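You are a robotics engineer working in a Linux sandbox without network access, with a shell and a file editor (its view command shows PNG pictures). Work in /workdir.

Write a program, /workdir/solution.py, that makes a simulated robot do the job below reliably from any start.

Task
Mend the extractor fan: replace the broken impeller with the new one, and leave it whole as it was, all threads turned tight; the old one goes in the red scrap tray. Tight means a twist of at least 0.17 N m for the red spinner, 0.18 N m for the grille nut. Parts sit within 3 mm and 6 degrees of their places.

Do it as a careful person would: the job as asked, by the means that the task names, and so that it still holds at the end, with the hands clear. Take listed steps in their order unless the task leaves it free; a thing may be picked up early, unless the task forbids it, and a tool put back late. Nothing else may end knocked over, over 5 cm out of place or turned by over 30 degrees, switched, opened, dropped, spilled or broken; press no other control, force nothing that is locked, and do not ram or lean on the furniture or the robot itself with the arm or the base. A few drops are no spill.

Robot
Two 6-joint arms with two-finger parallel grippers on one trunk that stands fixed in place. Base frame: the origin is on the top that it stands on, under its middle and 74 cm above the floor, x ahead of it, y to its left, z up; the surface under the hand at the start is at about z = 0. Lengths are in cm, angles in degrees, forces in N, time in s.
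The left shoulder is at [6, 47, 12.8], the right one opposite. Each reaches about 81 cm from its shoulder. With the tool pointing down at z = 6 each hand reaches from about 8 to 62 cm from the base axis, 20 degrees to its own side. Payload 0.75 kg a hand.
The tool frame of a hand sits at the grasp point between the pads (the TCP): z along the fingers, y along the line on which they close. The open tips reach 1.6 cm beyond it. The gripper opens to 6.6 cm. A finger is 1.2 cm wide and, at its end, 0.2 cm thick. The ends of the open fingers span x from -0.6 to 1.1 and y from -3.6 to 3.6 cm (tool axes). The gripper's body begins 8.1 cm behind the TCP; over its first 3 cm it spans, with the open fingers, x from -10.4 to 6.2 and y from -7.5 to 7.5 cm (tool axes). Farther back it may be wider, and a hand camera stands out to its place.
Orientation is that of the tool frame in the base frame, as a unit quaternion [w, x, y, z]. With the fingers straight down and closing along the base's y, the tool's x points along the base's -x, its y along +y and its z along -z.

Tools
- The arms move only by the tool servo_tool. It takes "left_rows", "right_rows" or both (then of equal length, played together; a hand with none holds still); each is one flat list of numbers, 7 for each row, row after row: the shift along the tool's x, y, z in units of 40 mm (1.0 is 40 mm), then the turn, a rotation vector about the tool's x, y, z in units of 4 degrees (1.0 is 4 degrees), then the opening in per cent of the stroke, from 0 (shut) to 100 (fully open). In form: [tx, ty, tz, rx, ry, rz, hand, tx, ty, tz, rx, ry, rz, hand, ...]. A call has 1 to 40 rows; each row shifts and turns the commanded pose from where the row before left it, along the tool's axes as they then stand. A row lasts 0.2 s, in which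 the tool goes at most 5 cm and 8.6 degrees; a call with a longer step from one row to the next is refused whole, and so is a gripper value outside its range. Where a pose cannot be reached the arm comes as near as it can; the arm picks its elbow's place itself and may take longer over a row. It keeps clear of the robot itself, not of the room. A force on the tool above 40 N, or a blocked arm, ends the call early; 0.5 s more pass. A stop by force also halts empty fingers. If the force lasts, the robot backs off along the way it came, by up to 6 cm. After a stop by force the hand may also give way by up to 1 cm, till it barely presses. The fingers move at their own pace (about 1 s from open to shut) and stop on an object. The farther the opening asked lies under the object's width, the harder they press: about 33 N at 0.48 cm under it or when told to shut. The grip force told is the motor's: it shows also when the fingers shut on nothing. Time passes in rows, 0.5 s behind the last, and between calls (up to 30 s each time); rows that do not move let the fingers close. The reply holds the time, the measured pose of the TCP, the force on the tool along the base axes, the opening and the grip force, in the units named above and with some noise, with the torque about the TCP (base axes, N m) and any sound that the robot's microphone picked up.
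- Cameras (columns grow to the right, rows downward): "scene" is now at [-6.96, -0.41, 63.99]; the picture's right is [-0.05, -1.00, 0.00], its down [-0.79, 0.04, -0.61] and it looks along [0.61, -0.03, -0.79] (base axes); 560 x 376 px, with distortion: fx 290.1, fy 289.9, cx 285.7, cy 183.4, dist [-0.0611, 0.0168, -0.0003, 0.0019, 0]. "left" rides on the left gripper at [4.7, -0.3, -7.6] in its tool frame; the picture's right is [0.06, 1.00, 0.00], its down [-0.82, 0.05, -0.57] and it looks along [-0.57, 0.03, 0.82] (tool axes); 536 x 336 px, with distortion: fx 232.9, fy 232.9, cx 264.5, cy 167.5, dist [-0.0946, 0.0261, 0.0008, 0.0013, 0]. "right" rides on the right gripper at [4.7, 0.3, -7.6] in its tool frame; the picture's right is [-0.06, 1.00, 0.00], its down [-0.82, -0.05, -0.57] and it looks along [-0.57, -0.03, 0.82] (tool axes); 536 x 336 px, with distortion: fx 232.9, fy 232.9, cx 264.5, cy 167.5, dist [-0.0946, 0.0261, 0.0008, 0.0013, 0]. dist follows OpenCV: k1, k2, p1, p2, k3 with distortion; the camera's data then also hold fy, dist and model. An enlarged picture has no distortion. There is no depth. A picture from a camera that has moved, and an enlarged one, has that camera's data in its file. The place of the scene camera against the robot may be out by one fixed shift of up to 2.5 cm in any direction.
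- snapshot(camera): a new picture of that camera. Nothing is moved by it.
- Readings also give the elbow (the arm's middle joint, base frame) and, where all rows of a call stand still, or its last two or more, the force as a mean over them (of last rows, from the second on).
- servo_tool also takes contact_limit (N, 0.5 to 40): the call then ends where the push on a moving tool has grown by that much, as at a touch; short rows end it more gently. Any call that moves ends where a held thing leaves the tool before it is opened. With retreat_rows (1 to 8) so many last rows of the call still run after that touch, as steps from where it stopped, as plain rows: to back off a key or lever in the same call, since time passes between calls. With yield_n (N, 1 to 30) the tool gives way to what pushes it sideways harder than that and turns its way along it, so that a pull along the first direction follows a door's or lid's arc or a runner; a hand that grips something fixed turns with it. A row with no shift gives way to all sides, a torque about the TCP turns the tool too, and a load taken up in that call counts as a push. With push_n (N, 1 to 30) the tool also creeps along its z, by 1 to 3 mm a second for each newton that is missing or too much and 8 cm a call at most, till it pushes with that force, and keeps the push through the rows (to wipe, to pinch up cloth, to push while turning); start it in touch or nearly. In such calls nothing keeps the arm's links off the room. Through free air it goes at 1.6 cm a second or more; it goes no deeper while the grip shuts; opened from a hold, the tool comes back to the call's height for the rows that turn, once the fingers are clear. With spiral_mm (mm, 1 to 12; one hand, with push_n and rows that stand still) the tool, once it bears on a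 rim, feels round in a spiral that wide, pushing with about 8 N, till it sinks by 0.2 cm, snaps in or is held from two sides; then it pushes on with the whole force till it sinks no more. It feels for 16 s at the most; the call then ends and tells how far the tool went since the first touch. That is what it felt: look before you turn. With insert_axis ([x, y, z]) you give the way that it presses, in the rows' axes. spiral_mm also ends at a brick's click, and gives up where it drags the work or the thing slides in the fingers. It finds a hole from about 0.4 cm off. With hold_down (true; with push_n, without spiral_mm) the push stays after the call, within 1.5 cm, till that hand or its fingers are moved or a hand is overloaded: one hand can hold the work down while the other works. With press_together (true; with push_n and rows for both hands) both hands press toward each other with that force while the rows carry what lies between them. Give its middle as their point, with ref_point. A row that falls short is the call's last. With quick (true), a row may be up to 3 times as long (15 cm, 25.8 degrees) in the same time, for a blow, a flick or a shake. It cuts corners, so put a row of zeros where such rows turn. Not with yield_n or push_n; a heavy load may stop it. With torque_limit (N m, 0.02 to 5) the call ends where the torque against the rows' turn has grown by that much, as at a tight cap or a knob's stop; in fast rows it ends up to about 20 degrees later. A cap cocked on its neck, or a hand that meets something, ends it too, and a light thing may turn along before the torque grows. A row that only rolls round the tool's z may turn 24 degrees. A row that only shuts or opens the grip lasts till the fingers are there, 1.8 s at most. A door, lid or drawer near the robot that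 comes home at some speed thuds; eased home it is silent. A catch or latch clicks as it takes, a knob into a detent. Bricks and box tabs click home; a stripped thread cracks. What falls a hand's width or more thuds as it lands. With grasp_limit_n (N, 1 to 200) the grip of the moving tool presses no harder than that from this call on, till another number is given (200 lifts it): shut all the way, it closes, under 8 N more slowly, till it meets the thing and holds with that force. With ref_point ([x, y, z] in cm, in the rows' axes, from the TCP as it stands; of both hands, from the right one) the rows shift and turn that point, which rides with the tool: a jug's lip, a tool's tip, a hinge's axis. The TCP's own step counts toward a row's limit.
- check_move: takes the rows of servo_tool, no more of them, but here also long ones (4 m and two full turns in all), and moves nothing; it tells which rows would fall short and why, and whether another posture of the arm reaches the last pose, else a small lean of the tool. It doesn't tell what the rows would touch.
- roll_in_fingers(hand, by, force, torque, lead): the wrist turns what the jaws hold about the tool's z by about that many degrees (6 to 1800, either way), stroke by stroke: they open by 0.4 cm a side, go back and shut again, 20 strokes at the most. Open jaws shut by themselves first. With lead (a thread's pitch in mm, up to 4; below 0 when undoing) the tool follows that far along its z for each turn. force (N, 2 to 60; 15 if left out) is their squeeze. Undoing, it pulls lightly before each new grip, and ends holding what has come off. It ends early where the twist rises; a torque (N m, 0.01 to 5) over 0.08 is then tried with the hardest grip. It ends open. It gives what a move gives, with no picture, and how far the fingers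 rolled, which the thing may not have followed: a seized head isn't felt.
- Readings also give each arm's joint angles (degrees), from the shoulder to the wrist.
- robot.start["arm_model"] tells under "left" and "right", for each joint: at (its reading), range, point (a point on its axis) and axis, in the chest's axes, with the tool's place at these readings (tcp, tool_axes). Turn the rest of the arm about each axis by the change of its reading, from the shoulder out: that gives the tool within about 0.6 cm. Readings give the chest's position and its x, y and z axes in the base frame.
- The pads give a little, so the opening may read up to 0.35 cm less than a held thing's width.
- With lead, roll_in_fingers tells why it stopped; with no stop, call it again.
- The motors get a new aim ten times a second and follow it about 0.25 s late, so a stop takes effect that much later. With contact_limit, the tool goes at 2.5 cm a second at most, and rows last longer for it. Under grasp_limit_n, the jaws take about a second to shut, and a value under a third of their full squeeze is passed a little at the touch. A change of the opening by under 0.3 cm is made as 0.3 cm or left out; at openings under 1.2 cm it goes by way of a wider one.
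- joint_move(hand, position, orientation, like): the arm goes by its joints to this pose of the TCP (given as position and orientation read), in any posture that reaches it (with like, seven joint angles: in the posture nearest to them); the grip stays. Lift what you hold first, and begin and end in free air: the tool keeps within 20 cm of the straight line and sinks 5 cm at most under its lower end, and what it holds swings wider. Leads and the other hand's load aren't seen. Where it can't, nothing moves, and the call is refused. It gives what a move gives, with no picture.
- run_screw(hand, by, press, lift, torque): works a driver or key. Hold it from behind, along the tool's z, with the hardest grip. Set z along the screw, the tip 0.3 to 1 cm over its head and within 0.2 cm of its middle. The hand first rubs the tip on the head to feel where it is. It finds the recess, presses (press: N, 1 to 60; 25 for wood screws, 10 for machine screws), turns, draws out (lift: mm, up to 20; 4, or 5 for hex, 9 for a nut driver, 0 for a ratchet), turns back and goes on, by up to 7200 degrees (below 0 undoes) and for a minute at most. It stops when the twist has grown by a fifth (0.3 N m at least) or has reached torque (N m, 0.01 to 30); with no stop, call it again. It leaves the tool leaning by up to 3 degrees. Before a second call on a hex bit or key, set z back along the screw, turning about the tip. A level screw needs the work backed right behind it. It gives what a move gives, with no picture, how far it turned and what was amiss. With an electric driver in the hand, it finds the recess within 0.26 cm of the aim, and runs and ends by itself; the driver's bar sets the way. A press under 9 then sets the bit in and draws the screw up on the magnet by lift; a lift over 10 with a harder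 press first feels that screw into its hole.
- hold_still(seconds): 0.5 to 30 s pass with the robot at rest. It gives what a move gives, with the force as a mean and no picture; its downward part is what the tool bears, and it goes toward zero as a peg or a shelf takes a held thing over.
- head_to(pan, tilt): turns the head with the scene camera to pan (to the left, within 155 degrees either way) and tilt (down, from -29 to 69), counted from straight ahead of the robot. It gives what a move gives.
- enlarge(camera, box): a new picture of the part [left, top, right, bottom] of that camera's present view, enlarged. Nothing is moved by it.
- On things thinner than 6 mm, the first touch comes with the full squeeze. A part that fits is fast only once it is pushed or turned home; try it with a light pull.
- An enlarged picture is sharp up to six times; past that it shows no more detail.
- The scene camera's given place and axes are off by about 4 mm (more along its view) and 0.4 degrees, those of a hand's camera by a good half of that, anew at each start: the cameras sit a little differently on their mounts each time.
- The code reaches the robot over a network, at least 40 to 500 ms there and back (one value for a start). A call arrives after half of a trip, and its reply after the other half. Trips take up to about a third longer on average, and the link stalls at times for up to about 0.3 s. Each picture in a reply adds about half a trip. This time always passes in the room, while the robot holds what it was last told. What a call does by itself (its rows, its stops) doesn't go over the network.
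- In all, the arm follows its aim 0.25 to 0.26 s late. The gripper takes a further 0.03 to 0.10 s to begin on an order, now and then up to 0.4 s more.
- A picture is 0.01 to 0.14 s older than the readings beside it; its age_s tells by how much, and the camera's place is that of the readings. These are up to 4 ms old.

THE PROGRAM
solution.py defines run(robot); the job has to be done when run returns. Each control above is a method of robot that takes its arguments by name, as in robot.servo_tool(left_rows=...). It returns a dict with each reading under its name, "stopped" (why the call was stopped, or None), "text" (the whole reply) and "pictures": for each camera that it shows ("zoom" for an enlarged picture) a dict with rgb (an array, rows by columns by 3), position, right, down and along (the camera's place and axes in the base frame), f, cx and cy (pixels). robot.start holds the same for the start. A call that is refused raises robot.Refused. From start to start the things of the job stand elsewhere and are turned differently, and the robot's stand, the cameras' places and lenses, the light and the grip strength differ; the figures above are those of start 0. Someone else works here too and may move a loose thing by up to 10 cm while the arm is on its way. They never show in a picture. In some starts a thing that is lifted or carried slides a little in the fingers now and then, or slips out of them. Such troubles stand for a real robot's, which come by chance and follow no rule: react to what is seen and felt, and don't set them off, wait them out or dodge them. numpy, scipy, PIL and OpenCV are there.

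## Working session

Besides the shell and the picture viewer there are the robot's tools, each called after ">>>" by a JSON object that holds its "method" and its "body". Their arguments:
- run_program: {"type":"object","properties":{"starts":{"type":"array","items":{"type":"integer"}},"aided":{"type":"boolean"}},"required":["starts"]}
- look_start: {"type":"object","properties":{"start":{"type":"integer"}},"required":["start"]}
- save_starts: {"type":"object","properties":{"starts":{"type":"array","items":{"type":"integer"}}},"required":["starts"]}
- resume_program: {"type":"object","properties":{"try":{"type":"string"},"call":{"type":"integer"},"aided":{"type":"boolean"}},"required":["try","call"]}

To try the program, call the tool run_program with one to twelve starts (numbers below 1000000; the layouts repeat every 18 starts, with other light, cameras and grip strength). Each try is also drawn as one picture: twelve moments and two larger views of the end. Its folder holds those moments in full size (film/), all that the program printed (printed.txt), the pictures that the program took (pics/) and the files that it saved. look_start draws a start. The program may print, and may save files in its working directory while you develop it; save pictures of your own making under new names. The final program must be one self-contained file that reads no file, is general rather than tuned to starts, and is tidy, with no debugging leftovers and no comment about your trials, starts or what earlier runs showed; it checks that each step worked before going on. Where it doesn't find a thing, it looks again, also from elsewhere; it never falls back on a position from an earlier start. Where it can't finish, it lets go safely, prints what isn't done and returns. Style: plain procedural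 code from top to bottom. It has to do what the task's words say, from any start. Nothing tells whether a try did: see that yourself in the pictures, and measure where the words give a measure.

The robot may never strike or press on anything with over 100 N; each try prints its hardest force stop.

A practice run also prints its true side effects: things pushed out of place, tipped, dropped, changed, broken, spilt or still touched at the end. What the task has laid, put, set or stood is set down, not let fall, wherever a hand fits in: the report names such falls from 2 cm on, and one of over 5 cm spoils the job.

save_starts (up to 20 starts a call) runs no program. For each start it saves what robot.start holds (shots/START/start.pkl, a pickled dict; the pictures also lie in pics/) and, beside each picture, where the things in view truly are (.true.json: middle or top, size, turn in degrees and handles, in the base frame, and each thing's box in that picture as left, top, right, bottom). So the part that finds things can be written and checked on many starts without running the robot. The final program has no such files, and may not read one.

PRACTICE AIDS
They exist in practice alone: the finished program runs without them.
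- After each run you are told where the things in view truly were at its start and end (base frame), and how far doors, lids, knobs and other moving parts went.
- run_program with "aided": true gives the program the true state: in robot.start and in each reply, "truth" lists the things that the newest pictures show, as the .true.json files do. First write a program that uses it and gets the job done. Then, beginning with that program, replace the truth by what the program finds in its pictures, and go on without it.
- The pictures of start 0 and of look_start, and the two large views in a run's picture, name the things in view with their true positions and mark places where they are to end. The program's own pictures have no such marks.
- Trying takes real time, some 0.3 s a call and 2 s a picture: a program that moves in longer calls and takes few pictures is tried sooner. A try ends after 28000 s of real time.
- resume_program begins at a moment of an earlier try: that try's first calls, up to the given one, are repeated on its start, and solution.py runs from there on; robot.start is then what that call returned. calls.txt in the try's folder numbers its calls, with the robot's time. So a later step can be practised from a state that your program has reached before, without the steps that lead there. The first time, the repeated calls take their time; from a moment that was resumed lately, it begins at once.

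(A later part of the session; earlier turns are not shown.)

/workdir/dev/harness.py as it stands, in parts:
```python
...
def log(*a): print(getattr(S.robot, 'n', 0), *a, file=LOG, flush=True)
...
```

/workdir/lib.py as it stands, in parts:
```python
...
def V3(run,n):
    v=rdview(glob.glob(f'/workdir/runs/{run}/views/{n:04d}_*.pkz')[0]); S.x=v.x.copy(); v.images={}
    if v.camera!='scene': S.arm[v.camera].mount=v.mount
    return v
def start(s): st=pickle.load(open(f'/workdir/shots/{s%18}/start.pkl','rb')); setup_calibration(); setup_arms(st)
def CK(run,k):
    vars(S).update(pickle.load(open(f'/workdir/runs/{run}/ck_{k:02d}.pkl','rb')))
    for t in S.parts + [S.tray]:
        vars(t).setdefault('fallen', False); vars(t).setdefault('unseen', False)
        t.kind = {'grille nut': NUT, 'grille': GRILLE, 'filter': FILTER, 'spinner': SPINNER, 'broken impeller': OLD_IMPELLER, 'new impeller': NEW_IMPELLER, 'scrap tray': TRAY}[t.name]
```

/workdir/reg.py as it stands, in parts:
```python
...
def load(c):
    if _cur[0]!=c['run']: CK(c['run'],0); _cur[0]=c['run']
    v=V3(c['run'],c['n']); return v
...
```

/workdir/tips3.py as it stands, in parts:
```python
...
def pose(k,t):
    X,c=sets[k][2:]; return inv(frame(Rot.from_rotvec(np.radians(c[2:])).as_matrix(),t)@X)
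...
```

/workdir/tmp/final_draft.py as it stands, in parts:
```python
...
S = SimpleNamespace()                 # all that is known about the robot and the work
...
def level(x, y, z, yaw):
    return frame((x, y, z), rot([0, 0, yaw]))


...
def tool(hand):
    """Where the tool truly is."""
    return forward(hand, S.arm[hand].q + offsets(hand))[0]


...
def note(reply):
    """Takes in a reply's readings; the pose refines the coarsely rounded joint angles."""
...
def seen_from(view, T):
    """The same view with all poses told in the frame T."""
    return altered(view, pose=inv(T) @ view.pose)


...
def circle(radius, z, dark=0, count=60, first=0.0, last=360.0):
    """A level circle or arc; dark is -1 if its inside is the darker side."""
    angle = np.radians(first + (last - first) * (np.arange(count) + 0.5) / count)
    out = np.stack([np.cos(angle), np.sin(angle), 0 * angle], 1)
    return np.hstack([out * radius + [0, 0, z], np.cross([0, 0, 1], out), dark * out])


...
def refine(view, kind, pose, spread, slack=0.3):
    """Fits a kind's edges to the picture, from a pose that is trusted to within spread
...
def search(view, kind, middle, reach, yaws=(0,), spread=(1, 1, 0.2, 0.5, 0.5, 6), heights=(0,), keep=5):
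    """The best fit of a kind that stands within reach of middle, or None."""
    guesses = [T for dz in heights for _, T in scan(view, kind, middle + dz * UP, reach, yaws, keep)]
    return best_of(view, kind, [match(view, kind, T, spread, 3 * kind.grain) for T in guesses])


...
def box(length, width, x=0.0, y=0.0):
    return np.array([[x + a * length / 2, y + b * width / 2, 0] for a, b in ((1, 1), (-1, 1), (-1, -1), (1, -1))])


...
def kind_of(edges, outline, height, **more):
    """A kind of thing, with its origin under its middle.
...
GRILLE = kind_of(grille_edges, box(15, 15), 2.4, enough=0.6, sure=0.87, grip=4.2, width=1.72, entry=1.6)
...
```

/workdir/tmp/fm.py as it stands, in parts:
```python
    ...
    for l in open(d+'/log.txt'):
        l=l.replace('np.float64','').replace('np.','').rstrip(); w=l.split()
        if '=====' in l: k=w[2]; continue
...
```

```bash
cd /workdir && cat rd.py lib.py m.py | head -120; python3 - <<'E'
import sys; sys.path.insert(0,'.')
import pickle
def calls(run):
    f=open(f'runs/{run}/calls.pkl','rb'); out=[]
    try:
        while 1: out.append(pickle.load(f))
    except EOFError: return out
c=calls('026_start157')
for n,name,k,r in c:
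    if r.get('truth') and n in (713,791,793,795,c[-1][0]) or (r.get('truth') and 791<n<860):
        print(n,[(o['name'][:9],o.get('centre'),o.get('foot_top_z'),o.get('yaw'),o.get('tilt')) for o in r['truth'] if any(s in o['name'] for s in('housing','filter','fan grille'))])
E
```

```text
import pickle,zlib,glob,numpy as np,cv2
from types import SimpleNamespace
def calls(run):
    f=open(f'runs/{run}/calls.pkl','rb'); out=[]
    while True:
        try: out.append(pickle.load(f))
        except EOFError: return out
def view(path):
    v=SimpleNamespace(**pickle.loads(zlib.decompress(open(path,'rb').read())))
    v.grey=cv2.GaussianBlur(v.rgb.astype(np.float32).mean(2),(0,0),0.6); return v
import glob, pickle
exec(''.join(open(f).read() for f in sorted(glob.glob('/workdir/parts/*.py'))))
from rd import calls, view as rdview
from PIL import Image, ImageDraw
np.set_printoptions(suppress=True, linewidth=200, precision=2)
def ck(path): vars(S).update(pickle.load(open(path,'rb')))
def V(run,n):
    v=rdview(glob.glob(f'/workdir/runs/{run}/views/{n:04d}_*.pkz')[0]); v.pose=camera_pose(v,S.x); return v
def topview(v,T,z,half,res=0.02,gamma=1.0):
    u=np.arange(-half,half,res)+res/2
    X,Y=np.meshgrid(-u,-u,indexing='ij')
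    uv=project(v,apply(T,np.stack([X,Y,np.full_like(X,z)],-1)))
    im=sample(v.rgb,uv,cv2.INTER_CUBIC)
    return (255*(im/255.)**gamma).astype(np.uint8)
def grid(im,half,res=0.02,step=1):
    im=im.copy(); n=im.shape[0]
    for k in np.arange(-int(half),int(half)+1,step):
        p=int(round((half-k)/res))
        if 0<=p<n:
            for q in np.arange(-int(half),int(half)+1,step):
                r=int(round((half-q)/res)); cv2.drawMarker(im,(p,r),(255,0,0) if (k or q) else (0,255,0),cv2.MARKER_CROSS,7,1)
    return im
def show(ims,cols,path='/workdir/tmp/a.png'):
    h=max(i.shape[0] for i in ims); w=max(i.shape[1] for i in ims)
    W=np.zeros((h*((len(ims)+cols-1)//cols),w*cols,3),np.uint8)
    for k,i in enumerate(ims): W[(k//cols)*h:(k//cols)*h+i.shape[0],(k%cols)*w:(k%cols)*w+i.shape[1]]=i if i.ndim==3 else i[...,None]
    Image.fromarray(W).save(path)
def dots(v,uv,good=None,sc=2,gamma=1.0,box=None):
    im=cv2.resize((255*(v.rgb/255.)**gamma).astype(np.uint8),None,fx=sc,fy=sc,interpolation=cv2.INTER_CUBIC)
    for k,p in enumerate(np.reshape(uv,(-1,2))):
        c=(0,255,0) if good is None or good[k] else (255,0,0)
        cv2.circle(im,(int(round(((p[0]+.5)*sc-.5)*16)),int(round(((p[1]+.5)*sc-.5)*16))),14,c,-1,cv2.LINE_AA,4)
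    if box is not None: im=im[int(box[1]*sc):int(box[3]*sc),int(box[0]*sc):int(box[2]*sc)]
    return im
def V2(run,n):
    """an old-format view with its own calibration"""
    v=rdview(glob.glob(f'/workdir/runs/{run}/views/{n:04d}_*.pkz')[0]); S.x=v.x.copy(); v.images={}
    if v.camera!='scene' and hasattr(v,'mount'): S.arm[v.camera].mount=v.mount
    v.pose=camera_pose(v,S.x); return v
def tr(v,name): return [o for o in v.truth if name in o['name'] and 'centre' in o]
def FAN(): return level(S.x[30],S.x[31],0,S.x[32])
def TOOL(v): return forward(v.camera,v.q+offsets(v.camera))[0]
def V3(run,n):
    v=rdview(glob.glob(f'/workdir/runs/{run}/views/{n:04d}_*.pkz')[0]); S.x=v.x.copy(); v.images={}
    if v.camera!='scene': S.arm[v.camera].mount=v.mount
    return v
def start(s): st=pickle.load(open(f'/workdir/shots/{s%18}/start.pkl','rb')); setup_calibration(); setup_arms(st)
def CK(run,k):
    vars(S).update(pickle.load(open(f'/workdir/runs/{run}/ck_{k:02d}.pkl','rb')))
    for t in S.parts + [S.tray]:
        vars(t).setdefault('fallen', False); vars(t).setdefault('unseen', False)
        t.kind = {'grille nut': NUT, 'grille': GRILLE, 'filter': FILTER, 'spinner': SPINNER, 'broken impeller': OLD_IMPELLER, 'new impeller': NEW_IMPELLER, 'scrap tray': TRAY}[t.name]
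# m.py cols scale run:n ... montage of views from several runs
import sys,glob
from rd import *
from PIL import Image, ImageDraw
cols=int(sys.argv[1]); sc=float(sys.argv[2]); sel=[]
for a in sys.argv[3:]:
    r,n=a.split(':'); r=r if '_' in r else glob.glob(f'runs/*_start{r}')[-1].split('/')[-1] if 0 else (r if '_' in r else sorted(glob.glob(f'runs/*_start{r}'))[-1].split('/')[-1])
    for k in n.split(','): sel+=glob.glob(f'runs/{r}/views/{int(k):04d}_*.pkz')
w,h=int(560*sc),int(376*sc)
if all('scene' not in f for f in sel): w,h=int(536*sc),int(336*sc)
W=Image.new('RGB',(w*cols,h*((len(sel)+cols-1)//cols)))
for k,f in enumerate(sel):
    im=Image.fromarray(view(f).rgb); im=im.resize((int(im.width*sc),int(im.height*sc)),Image.LANCZOS)
    d=ImageDraw.Draw(im); d.rectangle([0,0,100,11],fill='black'); d.text((2,0),f.split('/')[1].split('start')[1]+' '+f.split('/')[-1][:-4],fill='yellow')
    W.paste(im,((k%cols)*w,(k//cols)*h))
W.save('tmp/a.png')
713 [('extractor', [22.5, 3.4, 5.8], [0.7, 10.8], 87.0, 0), ('dust filt', [22.7, 2.8, 8.6], [7.0, 10.2], 87.0, 5), ('fan grill', [2.9, 14.8, 2.0], [0.0, 4.0], 89.0, 0)]
791 [('extractor', [22.6, 3.4, 5.8], [0.7, 10.8], 86.0, 0), ('dust filt', [22.7, 3.3, 8.5], [7.1, 9.9], 87.0, 3), ('fan grill', [2.9, 14.8, 2.0], [0.0, 4.0], 89.0, 0)]
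792 [('extractor', [22.6, 3.4, 5.8], [0.7, 10.8], 86.0, 0), ('dust filt', [22.7, 3.3, 8.5], [7.1, 9.9], 87.0, 3), ('fan grill', [2.9, 14.8, 2.0], [0.0, 4.0], 89.0, 0)]
793 [('extractor', [22.6, 3.4, 5.8], [0.7, 10.8], 86.0, 0), ('dust filt', [22.7, 3.3, 8.5], [7.1, 9.9], 87.0, 3), ('fan grill', [2.9, 14.8, 2.0], [0.0, 4.0], 89.0, 0)]
794 [('extractor', [22.6, 3.4, 5.8], [0.7, 10.8], 86.0, 0), ('dust filt', [22.7, 3.3, 8.5], [7.1, 9.9], 87.0, 3), ('fan grill', [2.9, 14.8, 2.0], [0.0, 4.0], 89.0, 0)]
795 [('extractor', [22.6, 3.4, 5.8], [0.7, 10.8], 86.0, 0), ('dust filt', [22.7, 3.3, 8.5], [7.1, 9.9], 87.0, 3), ('fan grill', [2.9, 14.8, 2.0], [0.0, 4.0], 89.0, 0)]
796 [('extractor', [22.6, 3.4, 5.8], [0.7, 10.8], 86.0, 0), ('dust filt', [22.7, 3.3, 8.5], [7.1, 9.9], 87.0, 3), ('fan grill', [2.9, 14.8, 2.0], [0.0, 4.0], 89.0, 0)]
797 [('extractor', [22.6, 3.4, 5.8], [0.7, 10.8], 86.0, 0), ('dust filt', [22.7, 3.3, 8.5], [7.1, 9.9], 87.0, 3), ('fan grill', [2.9, 14.8, 2.0], [0.0, 4.0], 89.0, 0)]
798 [('extractor', [22.6, 3.4, 5.8], [0.7, 10.8], 86.0, 0), ('dust filt', [22.7, 3.3, 8.5], [7.1, 9.9], 87.0, 3), ('fan grill', [2.9, 14.8, 2.0], [0.0, 4.0], 89.0, 0)]
799 [('extractor', [22.6, 3.4, 5.8], [0.7, 10.8], 86.0, 0), ('dust filt', [22.7, 3.3, 8.5], [7.1, 9.9], 87.0, 3), ('fan grill', [2.9, 14.8, 2.0], [0.0, 4.0], 89.0, 0)]
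800 [('extractor', [22.6, 3.4, 5.8], [0.7, 10.8], 86.0, 0), ('dust filt', [22.7, 3.3, 8.5], [7.1, 9.9], 87.0, 3), ('fan grill', [2.9, 14.8, 2.0], [0.0, 4.0], 89.0, 0)]
801 [('extractor', [22.6, 3.4, 5.8], [0.7, 10.8], 86.0, 0), ('dust filt', [22.7, 3.3, 8.5], [7.1, 9.9], 87.0, 3), ('fan grill', [2.9, 14.8, 2.0], [0.0, 4.0], 89.0, 0)]
802 [('extractor', [22.6, 3.4, 5.8], [0.7, 10.8], 86.0, 0), ('dust filt', [22.7, 3.3, 8.5], [7.1, 9.9], 87.0, 3), ('fan grill', [2.9, 14.8, 2.0], [0.0, 4.0], 89.0, 0)]
803 [('extractor', [22.6, 3.4, 5.8], [0.7, 10.8], 86.0, 0), ('dust filt', [22.7, 3.3, 8.5], [7.1, 9.9], 87.0, 3), ('fan grill', [2.9, 14.8, 2.0], [0.0, 4.0], 89.0, 0)]
804 [('extractor', [22.6, 3.4, 5.8], [0.7, 10.8], 86.0, 0), ('dust filt', [22.7, 3.3, 8.5], [7.1, 9.9], 87.0, 3), ('fan grill', [2.9, 14.8, 2.0], [0.0, 4.1], 89.0, 0)]
805 [('extractor', [22.6, 3.4, 5.8], [0.7, 10.8], 86.0, 0), ('dust filt', [22.7, 3.3, 8.5], [7.1, 9.9], 87.0, 3), ('fan grill', [2.9, 14.8, 3.7], [1.7, 5.7], 89.0, 0)]
806 [('extractor', [22.6, 3.4, 5.8], [0.7, 10.8], 86.0, 0), ('dust filt', [22.7, 3.3, 8.5], [7.1, 9.9], 87.0, 3), ('fan grill', [2.9, 14.9, 15.1], [13.0, 17.1], 89.0, 0)]
807 [('extractor', [22.6, 3.4, 5.8], [0.7, 10.8], 86.0, 0), ('dust filt', [22.7, 3.3, 8.5], [7.1, 9.9], 87.0, 3), ('fan grill', [2.9, 14.9, 15.1], [13.0, 17.1], 89.0, 0)]
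808 [('extractor', [22.6, 3.4, 5.8], [0.7, 10.8], 86.0, 0), ('dust filt', [22.7, 3.3, 8.5], [7.1, 9.9], 87.0, 3), ('fan grill', [2.9, 14.8, 15.1], [13.0, 17.1], 89.0, 0)]
809 [('extractor', [22.6, 3.4, 5.8], [0.7, 10.8], 86.0, 0), ('dust filt', [22.7, 3.3, 8.5], [7.1, 9.9], 87.0, 3), ('fan grill', [22.9, 3.5, 13.5], [11.5, 15.5], 87.0, 0)]
810 [('extractor', [22.6, 3.4, 5.8], [0.7, 10.8], 86.0, 0), ('dust filt', [22.7, 3.3, 8.5], [7.1, 9.9], 87.0, 3), ('fan grill', [22.9, 3.5, 13.5], [11.5, 15.5], 87.0, 0)]
811 [('extractor', [22.6, 3.4, 5.8], [0.7, 10.8], 86.0, 0), ('dust filt', [22.7, 3.3, 8.5], [7.1, 9.9], 87.0, 3), ('fan grill', [22.5, 3.3, 12.4], [10.4, 14.5], 86.0, 0)]
812 [('extractor', [22.6, 3.4, 5.8], [0.7, 10.8], 86.0, 0), ('dust filt', [22.7, 3.3, 8.5], [7.1, 9.9], 87.0, 3), ('fan grill', [22.5, 3.3, 12.4], [10.3, 14.4], 86.0, 0)]
813 [('extractor', [22.6, 3.4, 5.8], [0.7, 10.8], 86.0, 0), ('dust filt', [22.7, 3.3, 8.5], [7.1, 9.9], 87.0, 3), ('fan grill', [22.6, 3.5, 12.0], [9.9, 14.0], 86.0, 0)]
814 [('extractor', [22.6, 3.4, 5.8], [0.7, 10.8], 86.0, 0), ('dust filt', [22.7, 3.3, 8.5], [7.1, 9.9], 87.0, 3), ('fan grill', [22.6, 3.4, 12.3], [10.2, 14.3], 86.0, 0)]
815 [('extractor', [22.6, 3.4, 5.8], [0.7, 10.8], 86.0, 0), ('dust filt', [22.7, 3.3, 8.5], [7.1, 9.9], 87.0, 3), ('fan grill', [22.5, 3.4, 11.7], [9.6, 13.8], 86.0, 1)]
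816 [('extractor', [22.6, 3.4, 5.8], [0.7, 10.8], 86.0, 0), ('dust filt', [22.7, 3.3, 8.5], [7.1, 9.9], 87.0, 3), ('fan grill', [22.5, 3.4, 11.3], [9.2, 13.4], 86.0, 0)]
817 [('extractor', [22.6, 3.4, 5.8], [0.7, 10.8], 86.0, 0), ('dust filt', [22.7, 3.3, 8.5], [7.1, 9.9], 87.0, 3), ('fan grill', [22.7, 3.4, 11.2], [9.1, 13.3], 86.0, 0)]
818 [('extractor', [22.6, 3.4, 5.8], [0.7, 10.8], 86.0, 0), ('dust filt', [22.7, 3.3, 8.5], [7.1, 9.9], 87.0, 3), ('fan grill', [22.6, 3.5, 11.2], [9.1, 13.3], 86.0, 1)]
819 [('extractor', [22.6, 3.4, 5.8], [0.7, 10.8], 86.0, 0), ('dust filt', [22.7, 3.3, 8.5], [7.1, 9.9], 87.0, 3), ('fan grill', [22.6, 3.5, 11.2], [9.1, 13.3], 86.0, 1)]
820 [('extractor', [22.6, 3.4, 5.8], [0.7, 10.8], 86.0, 0), ('dust filt', [22.7, 3.3, 8.5], [7.1, 9.9], 87.0, 3), ('fan grill', [22.6, 3.4, 11.3], [9.2, 13.4], 86.0, 1)]
821 [('extractor', [22.6, 3.4, 5.8], [0.7, 10.8], 86.0, 0), ('dust filt', [22.7, 3.3, 8.5], [7.1, 9.9], 87.0, 3), ('fan grill', [22.7, 3.1, 11.2], [9.2, 13.3], 86.0, 0)]
822 [('extractor', [22.6, 3.4, 5.8], [0.7, 10.8], 86.0, 0), ('dust filt', [22.7, 3.3, 8.5], [7.1, 9.9], 87.0, 3), ('fan grill', [22.6, 3.1, 11.2], [9.2, 13.3], 86.0, 0)]
823 [('extractor', [22.6, 3.4, 5.8], [0.7, 10.8], 86.0, 0), ('dust filt', [22.7, 3.3, 8.5], [7.1, 9.9], 87.0, 3), ('fan grill', [22.7, 3.5, 11.0], [8.9, 13.1], 86.0, 1)]
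824 [('extractor', [22.6, 3.4, 5.8], [0.7, 10.8], 86.0, 0), ('dust filt', [22.7, 3.3, 8.5], [7.1, 9.9], 87.0, 3), ('fan grill', [22.6, 3.3, 10.5], [8.5, 12.6], 86.0, 0)]
825 [('extractor', [22.6, 3.4, 5.8], [0.7, 10.8], 86.0, 0), ('dust filt', [22.7, 3.3, 8.5], [7.1, 9.9], 87.0, 3), ('fan grill', [22.6, 3.3, 10.0], [8.0, 12.0], 86.0, 0)]
826 [('extractor', [22.6, 3.4, 5.8], [0.7, 10.8], 86.0, 0), ('dust filt', [22.7, 3.3, 8.5], [7.1, 9.9], 87.0, 3), ('fan grill', [22.6, 3.3, 9.4], [7.4, 11.5], 86.0, 0)]
827 [('extractor', [22.6, 3.4, 5.7], [0.7, 10.8], 86.0, 0), ('dust filt', [22.7, 3.3, 8.5], [7.1, 9.9], 87.0, 3), ('fan grill', [22.6, 3.2, 9.4], [7.3, 11.4], 86.0, 0)]
828 [('extractor', [22.6, 3.4, 5.8], [0.7, 10.8], 86.0, 0), ('dust filt', [22.7, 3.3, 8.5], [7.1, 9.8], 87.0, 3), ('fan grill', [22.6, 3.3, 9.4], [7.3, 11.4], 86.0, 0)]
829 [('extractor', [22.6, 3.4, 5.8], [0.7, 10.8], 86.0, 0), ('dust filt', [22.7, 3.3, 8.5], [7.1, 9.8], 87.0, 3), ('fan grill', [22.5, 3.2, 9.4], [7.2, 11.5], 86.0, 1)]
830 [('extractor', [22.6, 3.4, 5.8], [0.7, 10.8], 86.0, 0), ('dust filt', [22.7, 3.3, 8.5], [7.1, 9.8], 87.0, 3), ('fan grill', [22.5, 3.2, 9.4], [7.2, 11.5], 86.0, 1)]
831 [('extractor', [22.6, 3.4, 5.8], [0.7, 10.8], 86.0, 0), ('dust filt', [22.7, 3.3, 8.5], [7.1, 9.8], 87.0, 3), ('fan grill', [22.5, 3.2, 9.4], [7.2, 11.5], 86.0, 1)]
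832 [('extractor', [22.6, 3.4, 5.8], [0.7, 10.8], 86.0, 0), ('dust filt', [22.7, 3.3, 8.5], [7.1, 9.8], 87.0, 3), ('fan grill', [22.5, 3.2, 9.4], [7.2, 11.5], 86.0, 1)]
833 [('extractor', [22.6, 3.4, 5.8], [0.7, 10.8], 86.0, 0), ('dust filt', [22.7, 3.3, 8.5], [7.1, 9.8], 87.0, 3), ('fan grill', [22.5, 3.2, 9.4], [7.2, 11.5], 86.0, 1)]
834 [('extractor', [22.6, 3.4, 5.8], [0.7, 10.8], 86.0, 0), ('dust filt', [22.7, 3.3, 8.5], [7.1, 9.8], 87.0, 3), ('fan grill', [22.5, 3.2, 9.4], [7.2, 11.5], 86.0, 1)]
835 [('extractor', [22.6, 3.4, 5.8], [0.7, 10.8], 86.0, 0), ('dust filt', [22.7, 3.3, 8.5], [7.1, 9.8], 87.0, 3), ('fan grill', [22.5, 3.2, 9.4], [7.2, 11.5], 86.0, 1)]
836 [('extractor', [22.6, 3.4, 5.8], [0.7, 10.8], 86.0, 0), ('dust filt', [22.7, 3.3, 8.5], [7.1, 9.8], 87.0, 3), ('fan grill', [22.5, 3.2, 9.4], [7.2, 11.5], 86.0, 1)]
837 [('extractor', [22.6, 3.4, 5.8], [0.7, 10.8], 86.0, 0), ('dust filt', [22.7, 3.3, 8.5], [7.1, 9.8], 87.0, 3), ('fan grill', [22.5, 3.2, 9.4], [7.2, 11.5], 86.0, 1)]
838 [('extractor', [22.6, 3.4, 5.8], [0.7, 10.8], 86.0, 0), ('dust filt', [22.7, 3.3, 8.5], [7.1, 9.8], 87.0, 3), ('fan grill', [22.5, 3.2, 9.4], [7.2, 11.5], 86.0, 1)]
839 [('extractor', [22.6, 3.4, 5.8], [0.7, 10.8], 86.0, 0), ('dust filt', [22.7, 3.3, 8.5], [7.1, 9.8], 87.0, 3), ('fan grill', [22.5, 3.2, 9.4], [7.2, 11.5], 86.0, 1)]
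840 [('extractor', [22.6, 3.4, 5.8], [0.7, 10.8], 86.0, 0), ('dust filt', [22.7, 3.3, 8.5], [7.1, 9.8], 87.0, 3), ('fan grill', [22.5, 3.2, 9.4], [7.2, 11.5], 86.0, 1)]
841 [('extractor', [22.6, 3.4, 5.8], [0.7, 10.8], 86.0, 0), ('dust filt', [22.7, 3.3, 8.5], [7.1, 9.8], 87.0, 3), ('fan grill', [22.5, 3.2, 9.4], [7.2, 11.5], 86.0, 1)]
842 [('extractor', [22.6, 3.4, 5.8], [0.7, 10.8], 86.0, 0), ('dust filt', [22.7, 3.3, 8.5], [7.1, 9.8], 87.0, 3), ('fan grill', [22.5, 3.2, 9.4], [7.2, 11.5], 86.0, 1)]
843 [('extractor', [22.6, 3.4, 5.8], [0.7, 10.8], 86.0, 0), ('dust filt', [22.7, 3.3, 8.5], [7.1, 9.8], 87.0, 3), ('fan grill', [22.5, 3.2, 9.4], [7.2, 11.5], 86.0, 1)]
844 [('extractor', [22.6, 3.4, 5.8], [0.7, 10.8], 86.0, 0), ('dust filt', [22.7, 3.3, 8.5], [7.1, 9.8], 87.0, 3), ('fan grill', [22.5, 3.2, 9.4], [7.2, 11.5], 86.0, 1)]
845 [('extractor', [22.6, 3.4, 5.8], [0.7, 10.8], 86.0, 0), ('dust filt', [22.7, 3.3, 8.5], [7.1, 9.8], 87.0, 3), ('fan grill', [22.5, 3.2, 9.4], [7.2, 11.5], 86.0, 1)]
846 [('extractor', [22.6, 3.4, 5.8], [0.7, 10.8], 86.0, 0), ('dust filt', [22.7, 3.3, 8.5], [7.1, 9.8], 87.0, 3), ('fan grill', [22.5, 3.2, 9.4], [7.2, 11.5], 86.0, 1)]
847 [('extractor', [22.6, 3.4, 5.8], [0.7, 10.8], 86.0, 0), ('dust filt', [22.7, 3.3, 8.5], [7.1, 9.8], 87.0, 3), ('fan grill', [22.5, 3.2, 9.4], [7.2, 11.5], 86.0, 1)]
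848 [('extractor', [22.6, 3.4, 5.8], [0.7, 10.8], 86.0, 0), ('dust filt', [22.7, 3.3, 8.5], [7.1, 9.8], 87.0, 3), ('fan grill', [22.5, 3.2, 9.4], [7.2, 11.5], 86.0, 1)]
849 [('extractor', [22.6, 3.4, 5.8], [0.7, 10.8], 86.0, 0), ('dust filt', [22.7, 3.3, 8.5], [7.1, 9.8], 87.0, 3), ('fan grill', [22.5, 3.2, 9.4], [7.2, 11.5], 86.0, 1)]
850 [('extractor', [22.6, 3.4, 5.8], [0.7, 10.8], 86.0, 0), ('dust filt', [22.7, 3.3, 8.5], [7.1, 9.8], 87.0, 3), ('fan grill', [22.5, 3.2, 9.4], [7.2, 11.5], 86.0, 1)]
851 [('extractor', [22.6, 3.4, 5.8], [0.7, 10.8], 86.0, 0), ('dust filt', [22.7, 3.3, 8.5], [7.1, 9.8], 87.0, 3), ('fan grill', [22.5, 3.2, 9.4], [7.2, 11.5], 86.0, 1)]
852 [('extractor', [22.6, 3.4, 5.8], [0.7, 10.8], 86.0, 0), ('dust filt', [22.7, 3.3, 8.5], [7.1, 9.8], 87.0, 3), ('fan grill', [22.5, 3.2, 9.4], [7.2, 11.5], 86.0, 1)]
853 [('extractor', [22.6, 3.4, 5.8], [0.7, 10.8], 86.0, 0), ('dust filt', [22.7, 3.3, 8.5], [7.1, 9.8], 87.0, 3), ('fan grill', [22.5, 3.2, 9.4], [7.2, 11.5], 86.0, 1)]
854 [('extractor', [22.6, 3.4, 5.8], [0.7, 10.8], 86.0, 0), ('dust filt', [22.7, 3.3, 8.5], [7.1, 9.8], 87.0, 3), ('fan grill', [22.5, 3.2, 9.4], [7.2, 11.5], 86.0, 1)]
855 [('extractor', [22.6, 3.4, 5.8], [0.7, 10.8], 86.0, 0), ('dust filt', [22.7, 3.3, 8.5], [7.1, 9.8], 87.0, 3), ('fan grill', [22.5, 3.2, 9.4], [7.2, 11.5], 86.0, 1)]
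856 [('extractor', [22.6, 3.4, 5.8], [0.7, 10.8], 86.0, 0), ('dust filt', [22.7, 3.3, 8.5], [7.1, 9.8], 87.0, 3), ('fan grill', [22.5, 3.2, 9.4], [7.2, 11.5], 86.0, 1)]
857 [('extractor', [22.6, 3.4, 5.8], [0.7, 10.8], 86.0, 0), ('dust filt', [22.7, 3.3, 8.5], [7.1, 9.8], 87.0, 3), ('fan grill', [22.5, 3.2, 9.4], [7.2, 11.5], 86.0, 1)]
858 [('extractor', [22.6, 3.4, 5.8], [0.7, 10.8], 86.0, 0), ('dust filt', [22.7, 3.3, 8.5], [7.1, 9.8], 87.0, 3), ('fan grill', [22.5, 3.2, 9.4], [7.2, 11.5], 86.0, 1)]
859 [('extractor', [22.6, 3.4, 5.8], [0.7, 10.8], 86.0, 0), ('dust filt', [22.7, 3.3, 8.5], [7.1, 9.8], 87.0, 3), ('fan grill', [22.5, 3.2, 9.4], [7.2, 11.5], 86.0, 1)]
1307 [('extractor', [21.4, 2.9, 5.8], [0.7, 10.8], -48.0, 0), ('dust filt', [21.4, 2.9, 8.2], [7.2, 9.1], -47.0, 0), ('fan grill', [21.5, 2.9, 9.2], [7.2, 11.2], -47.0, 0)]
```

```bash
cd /workdir; for r in runs/026_*; do echo -n "${r##*start} "; awk '/===== 8/,/===== 9/' $r/log.txt | grep -E " (check_hold|hover|sink|wiggle|see_filter) " | sed -e 's/np.float64//g' | python3 -c "
import sys,re
o=[]
for l in sys.stdin:
    w=l.split(); f=w[1]; nums=re.findall(r'-?\d+\.?\d*',l.split(f,1)[1].split('T[')[0]); T=re.findall(r'z(\S+) y(\S+) t(\d+)',l)
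    if f=='check_hold': o=[*o,'H(%s)'%','.join(nums[:5])]
    elif f=='sink' and o and o[-1][0]=='h': o.append('S(%s;%s,%s)'%(nums[1],nums[7],nums[8]))
    elif f=='hover': o.append('h')
    elif f=='wiggle': o.append('W(%s F%s)'%(','.join(nums[:3]),nums[-1]))
    elif f=='see_filter': o.append('SEE(%s) z%s t%s'%(','.join(nums[:6]),T[0][0],T[0][2]))
print(' '.join(o))"; done
```

```text
150 H(0.1,0.01,-2.18,0.32,-1.79) h S(0.24;-0.06,0.12) W(-0.15,0.0,-0.11 F6.7) SEE(-0.04,-0.02,0.22,-0.14,-0.69,1.62) z7.2 t0
151 H(-0.16,0.02,-2.49,-0.38,-0.66) h S(0.23;-0.06,0.03) W(-0.15,0.05,-0.25 F5.8) SEE(0.04,-0.1,0.31,0.78,0.29,-0.01) z7.2 t0
152 H(-0.04,0.01,-2.43,0.02,-0.86) h S(0.3;-0.02,0.03) W(-0.05,0.05,-0.14 F7.4) SEE(-0.03,-0.08,0.29,-0.06,0.18,0.62) z7.2 t0
153 H(0.08,0.03,-2.41,-0.13,-1.77) h S(0.2;-0.02,0.11) W(-0.0,0.11,-0.14 F4.5) SEE(0.07,-0.06,0.27,0.53,0.11,-0.33) z7.2 t0
154 H(0.03,0.02,-2.46,-0.38,-2.02) h S(0.43;-0.02,0.05) W(0.03,0.06,-0.37 F8.4) SEE(0.09,0.09,0.41,0.9,-0.55,-0.02) z7.1 t3
155 H(0.11,0.07,-2.6,0.05,-1.28) h S(0.47;-0.0,-0.02) W(-0.1,0.05,-0.15 F3.7) SEE(-0.03,-0.1,0.35,0.85,-0.45,-0.07) z7.2 t0
156 H(-0.02,0.03,-2.74,0.31,-1.16) h S(0.46;-0.04,0.02) W(0.0,0.13,-0.11 F3.5) SEE(0.02,-0.06,0.33,-0.04,0.22,-0.45) z7.2 t0
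157 H(0.01,0.01,-2.53,-0.33,-3.66) h S(0.65;-0.05,0.27) W(-0.15,0.49,-0.61 F6.1) SEE(0.66,0.24,0.38,0.77,-1.07,0.8) z7.0 t5 H(0.16,0.05,-2.3,1.29,-0.5) H(0.04,-0.0,-2.49,-0.49,-0.26) h S(0.62;-0.05,0.17) W(-0.04,0.18,-0.41 F8.1) SEE(0.07,0.09,0.42,0.76,-0.58,0.49) z7.1 t3
158 H(-0.11,-0.01,-2.27,-0.93,0.75) h S(0.18;-0.06,0.02) W(-0.11,0.05,-0.17 F5.9) SEE(0.0,-0.04,0.25,-0.12,-0.05,0.71) z7.2 t0
159 H(0.08,0.04,-2.58,0.17,0.47) h S(0.32;-0.04,0.02) W(-0.08,-0.03,-0.11 F7.0) SEE(-0.04,-0.02,0.17,0.0,-0.75,-0.33) z7.2 t0
162 H(-0.03,0.0,-2.49,-0.73,-0.93) h S(0.51;0.04,-0.02) W(0.11,-0.09,-0.35 F5.2) SEE(-0.08,-0.09,0.16,0.72,-0.82,-0.15) z7.2 t0
163 H(0.05,0.03,-2.79,-0.53,-0.0) h S(0.34;-0.06,0.13) W(-0.07,0.04,-0.17 F8.8) SEE(-0.02,-0.02,0.25,-0.43,-0.16,0.04) z7.2 t0
```

```bash
cd /workdir && cat > tmp/wg.py <<'E'
import sys; sys.path.insert(0,'.')
from lib import *
for run in sys.argv[1:]:
    CK(run,8)
    L=[l.split() for l in open(f'runs/{run}/log.txt') if ' wiggle ' in l]
    c=calls(run)
    for w in L:
        n=int(w[0]); print(run,n)
        rows=[]
        for m,name,k,r in c[n-18:n+3]:
            if name!='servo_tool': continue
            note(r); T=tool(S.main)
            tr_={o['name'][:4]:o for o in r['truth'] if 'centre' in o}
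            f,h=tr_['dust'],tr_['extr']
            rows.append('%s F%.0f f(%.1f,%.1f,%.1f t%d) h(%.1f,%.1f)'%(np.round(T[:3,3],2),r[S.main+'_wrist_force'][2],*f['centre'],f['tilt'],*h['centre'][:2]))
        print('\n'.join(rows))
E
python3 tmp/wg.py 026_start154 026_start155
```

```text
026_start154 730
[29.07  8.87 10.38] F-2 f(29.0,9.0,8.9 t3) h(29.0,8.8)
[29.17  8.69 10.38] F-1 f(29.1,8.8,9.0 t3) h(29.0,8.8)
[29.2   8.6  10.17] F5 f(29.2,8.7,8.8 t2) h(29.0,8.8)
[29.19  8.65  9.96] F9 f(29.2,8.7,8.6 t2) h(29.0,8.8)
[29.19  8.66  9.9 ] F9 f(29.2,8.7,8.5 t3) h(29.0,8.8)
[29.16  8.66  9.86] F7 f(29.2,8.7,8.5 t3) h(29.0,8.8)
[29.14  8.66  9.85] F9 f(29.2,8.7,8.5 t3) h(29.0,8.8)
[29.14  8.67  9.85] F8 f(29.2,8.7,8.5 t3) h(29.0,8.8)
[29.14  8.69  9.83] F9 f(29.2,8.7,8.5 t3) h(29.0,8.8)
[29.14  8.68  9.83] F8 f(29.1,8.7,8.5 t3) h(29.0,8.8)
[29.13  8.66  9.82] F10 f(29.1,8.7,8.4 t3) h(29.0,8.8)
[29.13  8.67  9.82] F11 f(29.1,8.7,8.4 t3) h(29.0,8.8)
[29.14  8.66  9.81] F10 f(29.2,8.7,8.4 t3) h(29.0,8.8)
[29.14  8.65  9.83] F10 f(29.2,8.7,8.5 t3) h(29.0,8.8)
[29.13  8.66  9.83] F10 f(29.2,8.7,8.5 t3) h(29.0,8.8)
[29.13  8.64  9.83] F8 f(29.2,8.7,8.5 t3) h(29.0,8.8)
[29.13  8.65  9.83] F10 f(29.2,8.7,8.5 t4) h(29.0,8.8)
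[29.13  8.64  9.83] F8 f(29.2,8.7,8.5 t3) h(29.0,8.8)
[29.12  8.64  9.85] F0 f(29.2,8.7,8.5 t4) h(29.0,8.8)
[29.11  8.58  9.91] F-0 f(29.2,8.7,8.5 t3) h(29.0,8.8)
[29.26  8.44 12.69] F-3 f(29.2,8.7,8.5 t3) h(29.0,8.8)
026_start155 730
[30.76 11.01 10.56] F-2 f(30.7,10.6,8.9 t2) h(30.8,10.6)
[30.59 11.15 10.59] F-2 f(30.6,10.8,8.9 t2) h(30.8,10.6)
[30.69 11.12 10.26] F7 f(30.6,10.7,8.6 t2) h(30.8,10.6)
[30.73 11.09 10.07] F10 f(30.7,10.7,8.4 t3) h(30.8,10.6)
[30.74 11.09 10.07] F10 f(30.7,10.7,8.4 t3) h(30.8,10.6)
[30.73 11.09 10.07] F9 f(30.7,10.7,8.4 t3) h(30.8,10.6)
[30.74 11.09 10.07] F11 f(30.7,10.7,8.4 t3) h(30.8,10.6)
[30.75 11.11 10.07] F10 f(30.7,10.7,8.4 t3) h(30.8,10.6)
[30.74 11.13 10.07] F9 f(30.7,10.7,8.4 t3) h(30.8,10.6)
[30.75 11.12 10.07] F11 f(30.7,10.7,8.4 t3) h(30.8,10.6)
[30.75 11.11 10.06] F11 f(30.7,10.7,8.4 t3) h(30.8,10.6)
[30.8  11.04  9.87] F4 f(30.8,10.6,8.3 t1) h(30.8,10.6)
[30.84 10.95  9.81] F4 f(30.8,10.5,8.2 t0) h(30.8,10.6)
[30.85 10.96  9.76] F10 f(30.8,10.5,8.1 t0) h(30.8,10.6)
[30.86 10.98  9.76] F4 f(30.8,10.5,8.1 t0) h(30.8,10.6)
[30.86 10.98  9.76] F8 f(30.8,10.5,8.1 t0) h(30.8,10.6)
[30.84 11.    9.76] F4 f(30.8,10.5,8.1 t0) h(30.8,10.6)
[30.83 11.01  9.75] F4 f(30.8,10.6,8.1 t0) h(30.8,10.6)
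[30.78 11.06  9.78] F-1 f(30.8,10.6,8.2 t0) h(30.8,10.6)
[30.84 10.98  9.79] F-1 f(30.8,10.6,8.2 t0) h(30.8,10.6)
[30.92 10.87 12.84] F-3 f(30.8,10.6,8.2 t0) h(30.8,10.6)
```

```bash
cd /workdir; python3 m.py 3 0.8 153:676,678,693 152:728,730 150:$(grep -E "spy.*'grille', 1.5" runs/026_start150/log.txt | head -1 | cut -d' ' -f1); grep -E "spy.*'grille', 1.5" runs/026_start150/log.txt | cut -c1-200
```

```text
745 spy (745, 'grille', 1.5, True, [3.01, 15.67, -0.01, -0.14, 0.0], 'T[gril [2.5, 15.8] z0.0 y90.0 t0]')
```

View /workdir/tmp/a.png

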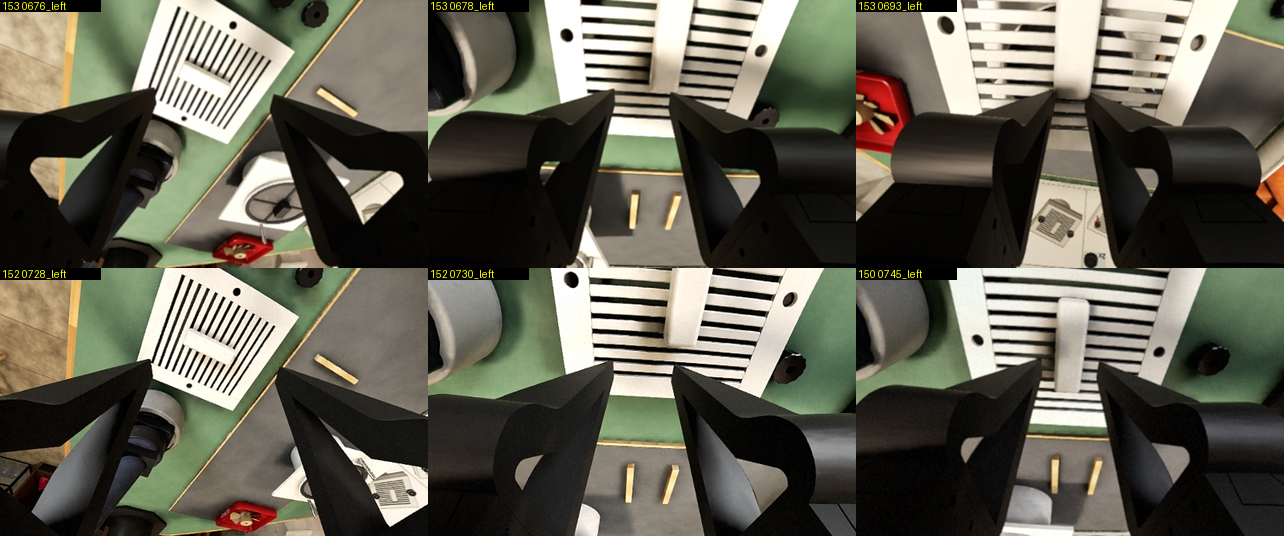

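```bash
cd /workdir && cat > tmp/ga.py <<'E'
import sys; sys.path.insert(0,'.')
from lib import *
import re,ast,os
def hole_edges(eye):
    return np.vstack([circle(HR, 2.4, -1, 20) + np.r_[0, y, np.zeros(7)] for y in (6.4, -6.4)])
for run in sorted(os.path.basename(r) for r in glob.glob('runs/02[3456]_*')):
    if not os.path.exists(f'runs/{run}/ck_02.pkl'): continue
    CK(run,2); prev=None; out=[]
    for l in open(f'runs/{run}/log.txt'):
        if " spy " in l and "'grille'" in l:
            t=ast.literal_eval(l.split(' spy ',1)[1].replace('np.True_','True').replace('np.False_','False'))
            if t[2]==1.5 and prev is not None and prev[4]<3:
                v=V3(run,t[0]); base=level(*prev[:4])
                fit=search(seen_from(v,base),GRILLE,np.zeros(3),1.5,range(-9,10,3),(1,1,.2,1,1,6))
                hs=[]
                if fit:
                    for HR in (0.36,0.42):
                        h=refine(v,kind_of(hole_edges,box(1,14),2.4,rough=0.04),base@fit.pose,(.1,.1,.1,.1,.1,1),.2); hs+=[h.share,h.seen]
                T=re.findall(r'\[(-?[\d.]+), (-?[\d.]+)\]',t[5])[0]
                out.append('%d %s d%s err%.1f H%s'%(t[0],fit and np.round([fit.share,fit.seen],2),fit and np.round(fit.pose[:2,3],1),np.hypot(float(T[0])-t[4][0],float(T[1])-t[4][1]),np.round(hs,2)))
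            prev=t[4]
    if out: print(run[-3:],' | '.join(out))
E
OMP_NUM_THREADS=1 python3 tmp/ga.py 2>&1 | cut -c1-220
```

```text
111 740 [1.   0.39] d[-0.   0.1] err0.7 H[0.98 1.   0.65 1.  ]
113 702 [1.   0.36] d[-0.1  0.1] err0.7 H[0.68 1.   0.82 1.  ]
114 728 [1.   0.39] d[0. 0.] err0.6 H[1.   1.   0.78 1.  ]
116 723 [1.   0.42] d[0.  0.1] err0.6 H[0.72 1.   0.85 1.  ]
117 634 [1.   0.39] d[ 0.1 -0. ] err0.4 H[0.68 1.   0.92 1.  ]
118 744 [1.   0.39] d[-0.1  0.2] err0.4 H[1.  1.  0.7 1. ]
121 689 [1.   0.43] d[-0.1  0. ] err0.7 H[1.   1.   0.57 1.  ] | 706 [1.   0.43] d[-0.1  0.1] err0.7 H[1.   1.   0.62 1.  ]
123 726 [1.  0.4] d[-0.  0.] err0.5 H[0.98 1.   0.82 1.  ]
124 660 [1.  0.4] d[0.  0.1] err1.1 H[0.85 1.   0.55 1.  ]
125 742 [1.   0.41] d[-0.1 -0. ] err0.5 H[0.88 1.   0.5  1.  ]
127 879 [1.   0.39] d[-0.1  0.1] err0.4 H[0.57 1.   0.88 1.  ] | 924 [1.   0.38] d[-0.1  0.1] err0.4 H[0.62 1.   0.88 1.  ]
129 808 [1.   0.38] d[-0.  0.] err0.6 H[0.75 1.   0.78 1.  ]
131 781 [1.   0.39] d[-0.1  0.1] err0.9 H[0.82 1.   0.62 1.  ]
133 805 [1.   0.38] d[0.1 0. ] err1.3 H[0.75 1.   0.75 1.  ]
138 743 [1.   0.36] d[-0. -0.] err0.6 H[0.7 1.  0.8 1. ] | 842 [1.   0.36] d[-0.1 -0. ] err0.5 H[0.72 1.   0.78 1.  ] | 946 [1.   0.36] d[-0.  -0.1] err0.6 H[0.68 1.   0.82 1.  ] | 1062 [1.   0.35] d[-0.1 -0. ] err0.5 H[
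139 668 [0.99 0.4 ] d[-0.1 -0. ] err0.8 H[0.78 1.   0.55 1.  ]
140 685 [1.   0.42] d[-0.  0.] err0.2 H[0.92 1.   0.8  1.  ]
141 669 [1.  0.4] d[0. 0.] err0.4 H[0.7  1.   0.68 1.  ]
142 734 None dNone err8.1 H[] | 744 [1.   0.41] d[0.  0.1] err1.0 H[0.75 1.   0.82 1.  ]
143 695 [1.   0.41] d[-0.  -0.1] err0.5 H[0.88 1.   0.5  1.  ]
144 709 [0.99 0.4 ] d[-0.1  0.1] err0.1 H[0.78 1.   0.4  1.  ]
145 744 [1.  0.4] d[-0.1 -0. ] err0.2 H[0.72 1.   0.95 1.  ] | 851 [1.  0.4] d[-0.1  0. ] err0.3 H[0.72 1.   0.92 1.  ] | 970 [1.  0.4] d[-0.1 -0. ] err0.2 H[0.85 1.   0.92 1.  ] | 1084 [1.  0.4] d[-0.1  0. ] err0.2 H[0.
146 869 [1.  0.4] d[-0.1  0.1] err0.2 H[0.95 1.   0.9  1.  ] | 889 [1.   0.41] d[-0.1  0.2] err0.2 H[0.82 1.   0.85 1.  ] | 911 [1.   0.41] d[-0.1  0.1] err0.2 H[0.88 1.   0.82 1.  ]
147 719 [1.   0.38] d[0.  0.1] err0.4 H[0.75 1.   0.7  1.  ]
148 697 [1.   0.41] d[-0. -0.] err0.2 H[0.68 1.   0.75 1.  ]
149 734 [0.96 0.38] d[-0.1  0.1] err0.7 H[0.75 1.   0.4  1.  ]
150 745 [1.  0.4] d[0.  0.1] err0.5 H[0.85 1.   0.62 1.  ]
151 270 [1.   0.39] d[0.1 0. ] err1.0 H[0.72 1.   1.   1.  ] | 736 [1.   0.39] d[0.1 0. ] err1.0 H[0.72 1.   0.98 1.  ]
152 730 [0.85 0.46] d[0.5 2. ] err4.2 H[0.   0.85 0.   0.85] | 749 [1.  0.4] d[-0.  0.] err0.6 H[0.78 1.   0.82 1.  ]
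153 678 [0.92 0.44] d[1.1 1.3] err4.1 H[0.   0.78 0.   0.75] | 780 [0.97 0.4 ] d[ 0. -0.] err0.3 H[0.9  1.   0.65 1.  ]
154 741 [1.   0.39] d[-0.2  0.2] err0.3 H[1.   1.   0.75 1.  ]
155 741 [1.  0.4] d[ 0.1 -0. ] err0.1 H[0.98 1.   0.75 1.  ]
156 787 [1.   0.42] d[-0.1 -0. ] err0.5 H[0.78 1.   0.92 1.  ]
157 797 [1.   0.39] d[-0.1  0. ] err0.6 H[0.98 1.   0.75 1.  ]
158 712 [1.   0.43] d[-0.   0.1] err0.4 H[0.8  1.   0.57 1.  ]
159 684 [1.   0.41] d[0.  0.1] err0.3 H[0.78 1.   0.52 1.  ]
162 749 [1.  0.4] d[-0.1  0.1] err0.2 H[0.92 1.   0.62 1.  ]
163 707 [1.  0.4] d[-0.1  0.1] err0.3 H[0.95 1.   0.72 1.  ]
```

```bash
cd /workdir && for r in runs/02[0-6]_*; do [ -f $r/log.txt ] && awk -v r=${r##*/} '/INJECT/{inj=$1} /=====/{k=$3} /DROPPED/{ if (inj!=$1) print r, "step", k, $0}' $r/log.txt; done | sed 's/np.float64//g' | cut -c1-170; python3 - <<'E'
import pickle
st=pickle.load(open('/workdir/shots/0/start.pkl','rb')); print(st['arm_model']['left']['range'])
E
```

```text
022_start2 step 2 264 DROPPED grille [21.91, 13.75, 17.74, 2.09, 0.16] 0.0 T[gril [25.9, 12.9] z1.4 y81.0 t40]
023_start121 step 9 698 DROPPED grille [2.51, 15.1, 17.04, -0.0, 0.11] 0.0 T[gril [2.9, 14.5] z0.0 y91.0 t0]
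024_start126 step 0 141 DROPPED grille nut [14.51, 3.83, 4.5, -48.92, 0.29] 0.0 T[gril [14.3, 3.9] z0.0 y-80.0 t0]
024_start126 step 1 286 DROPPED grille nut [14.61, -4.26, 13.11, -50.36, 0.91] 0.0 T[gril [14.3, -4.1] z0.0 y-174.0 t0]
024_start133 step 4 381 DROPPED spinner [33.09, 24.97, 5.15, -8.73, 0.53] 0.0 T[spin [32.0, 25.0] z0.7 y-35.0 t0]
025_start138 step 9 1939 DROPPED grille [37.12, 20.52, 16.5, -0.54, 0.34] 0.0 T[gril [36.6, 21.2] z0.7 y90.0 t0]
025_start138 step 9 4392 DROPPED grille [37.65, 20.13, 7.44, -0.0, 1.98] 0.0 T[gril [37.2, 20.6] z0.7 y90.0 t0]
025_start146 step 8 788 DROPPED filter [34.4, 12.36, 11.59, -84.18, 5.48] 0.0 T[filt [34.0, 12.2] z7.2 y95.0 t4]
025_start146 step 9 883 DROPPED grille [7.43, 14.88, 5.98, 0.73, 0.59] 0.0 T[gril [7.5, 14.7] z0.0 y90.0 t0]
026_start151 step 2 264 DROPPED grille [4.33, 15.27, 6.9, -0.16, 0.3] 0.0 T[gril [3.2, 15.6] z0.0 y89.0 t0]
[[-175.0, 175.0], [-104.0, 70.0], [0.0, 0.0], [2.0, 178.0], [-175.0, 175.0], [-105.0, 126.0], [-175.0, 175.0]]
```

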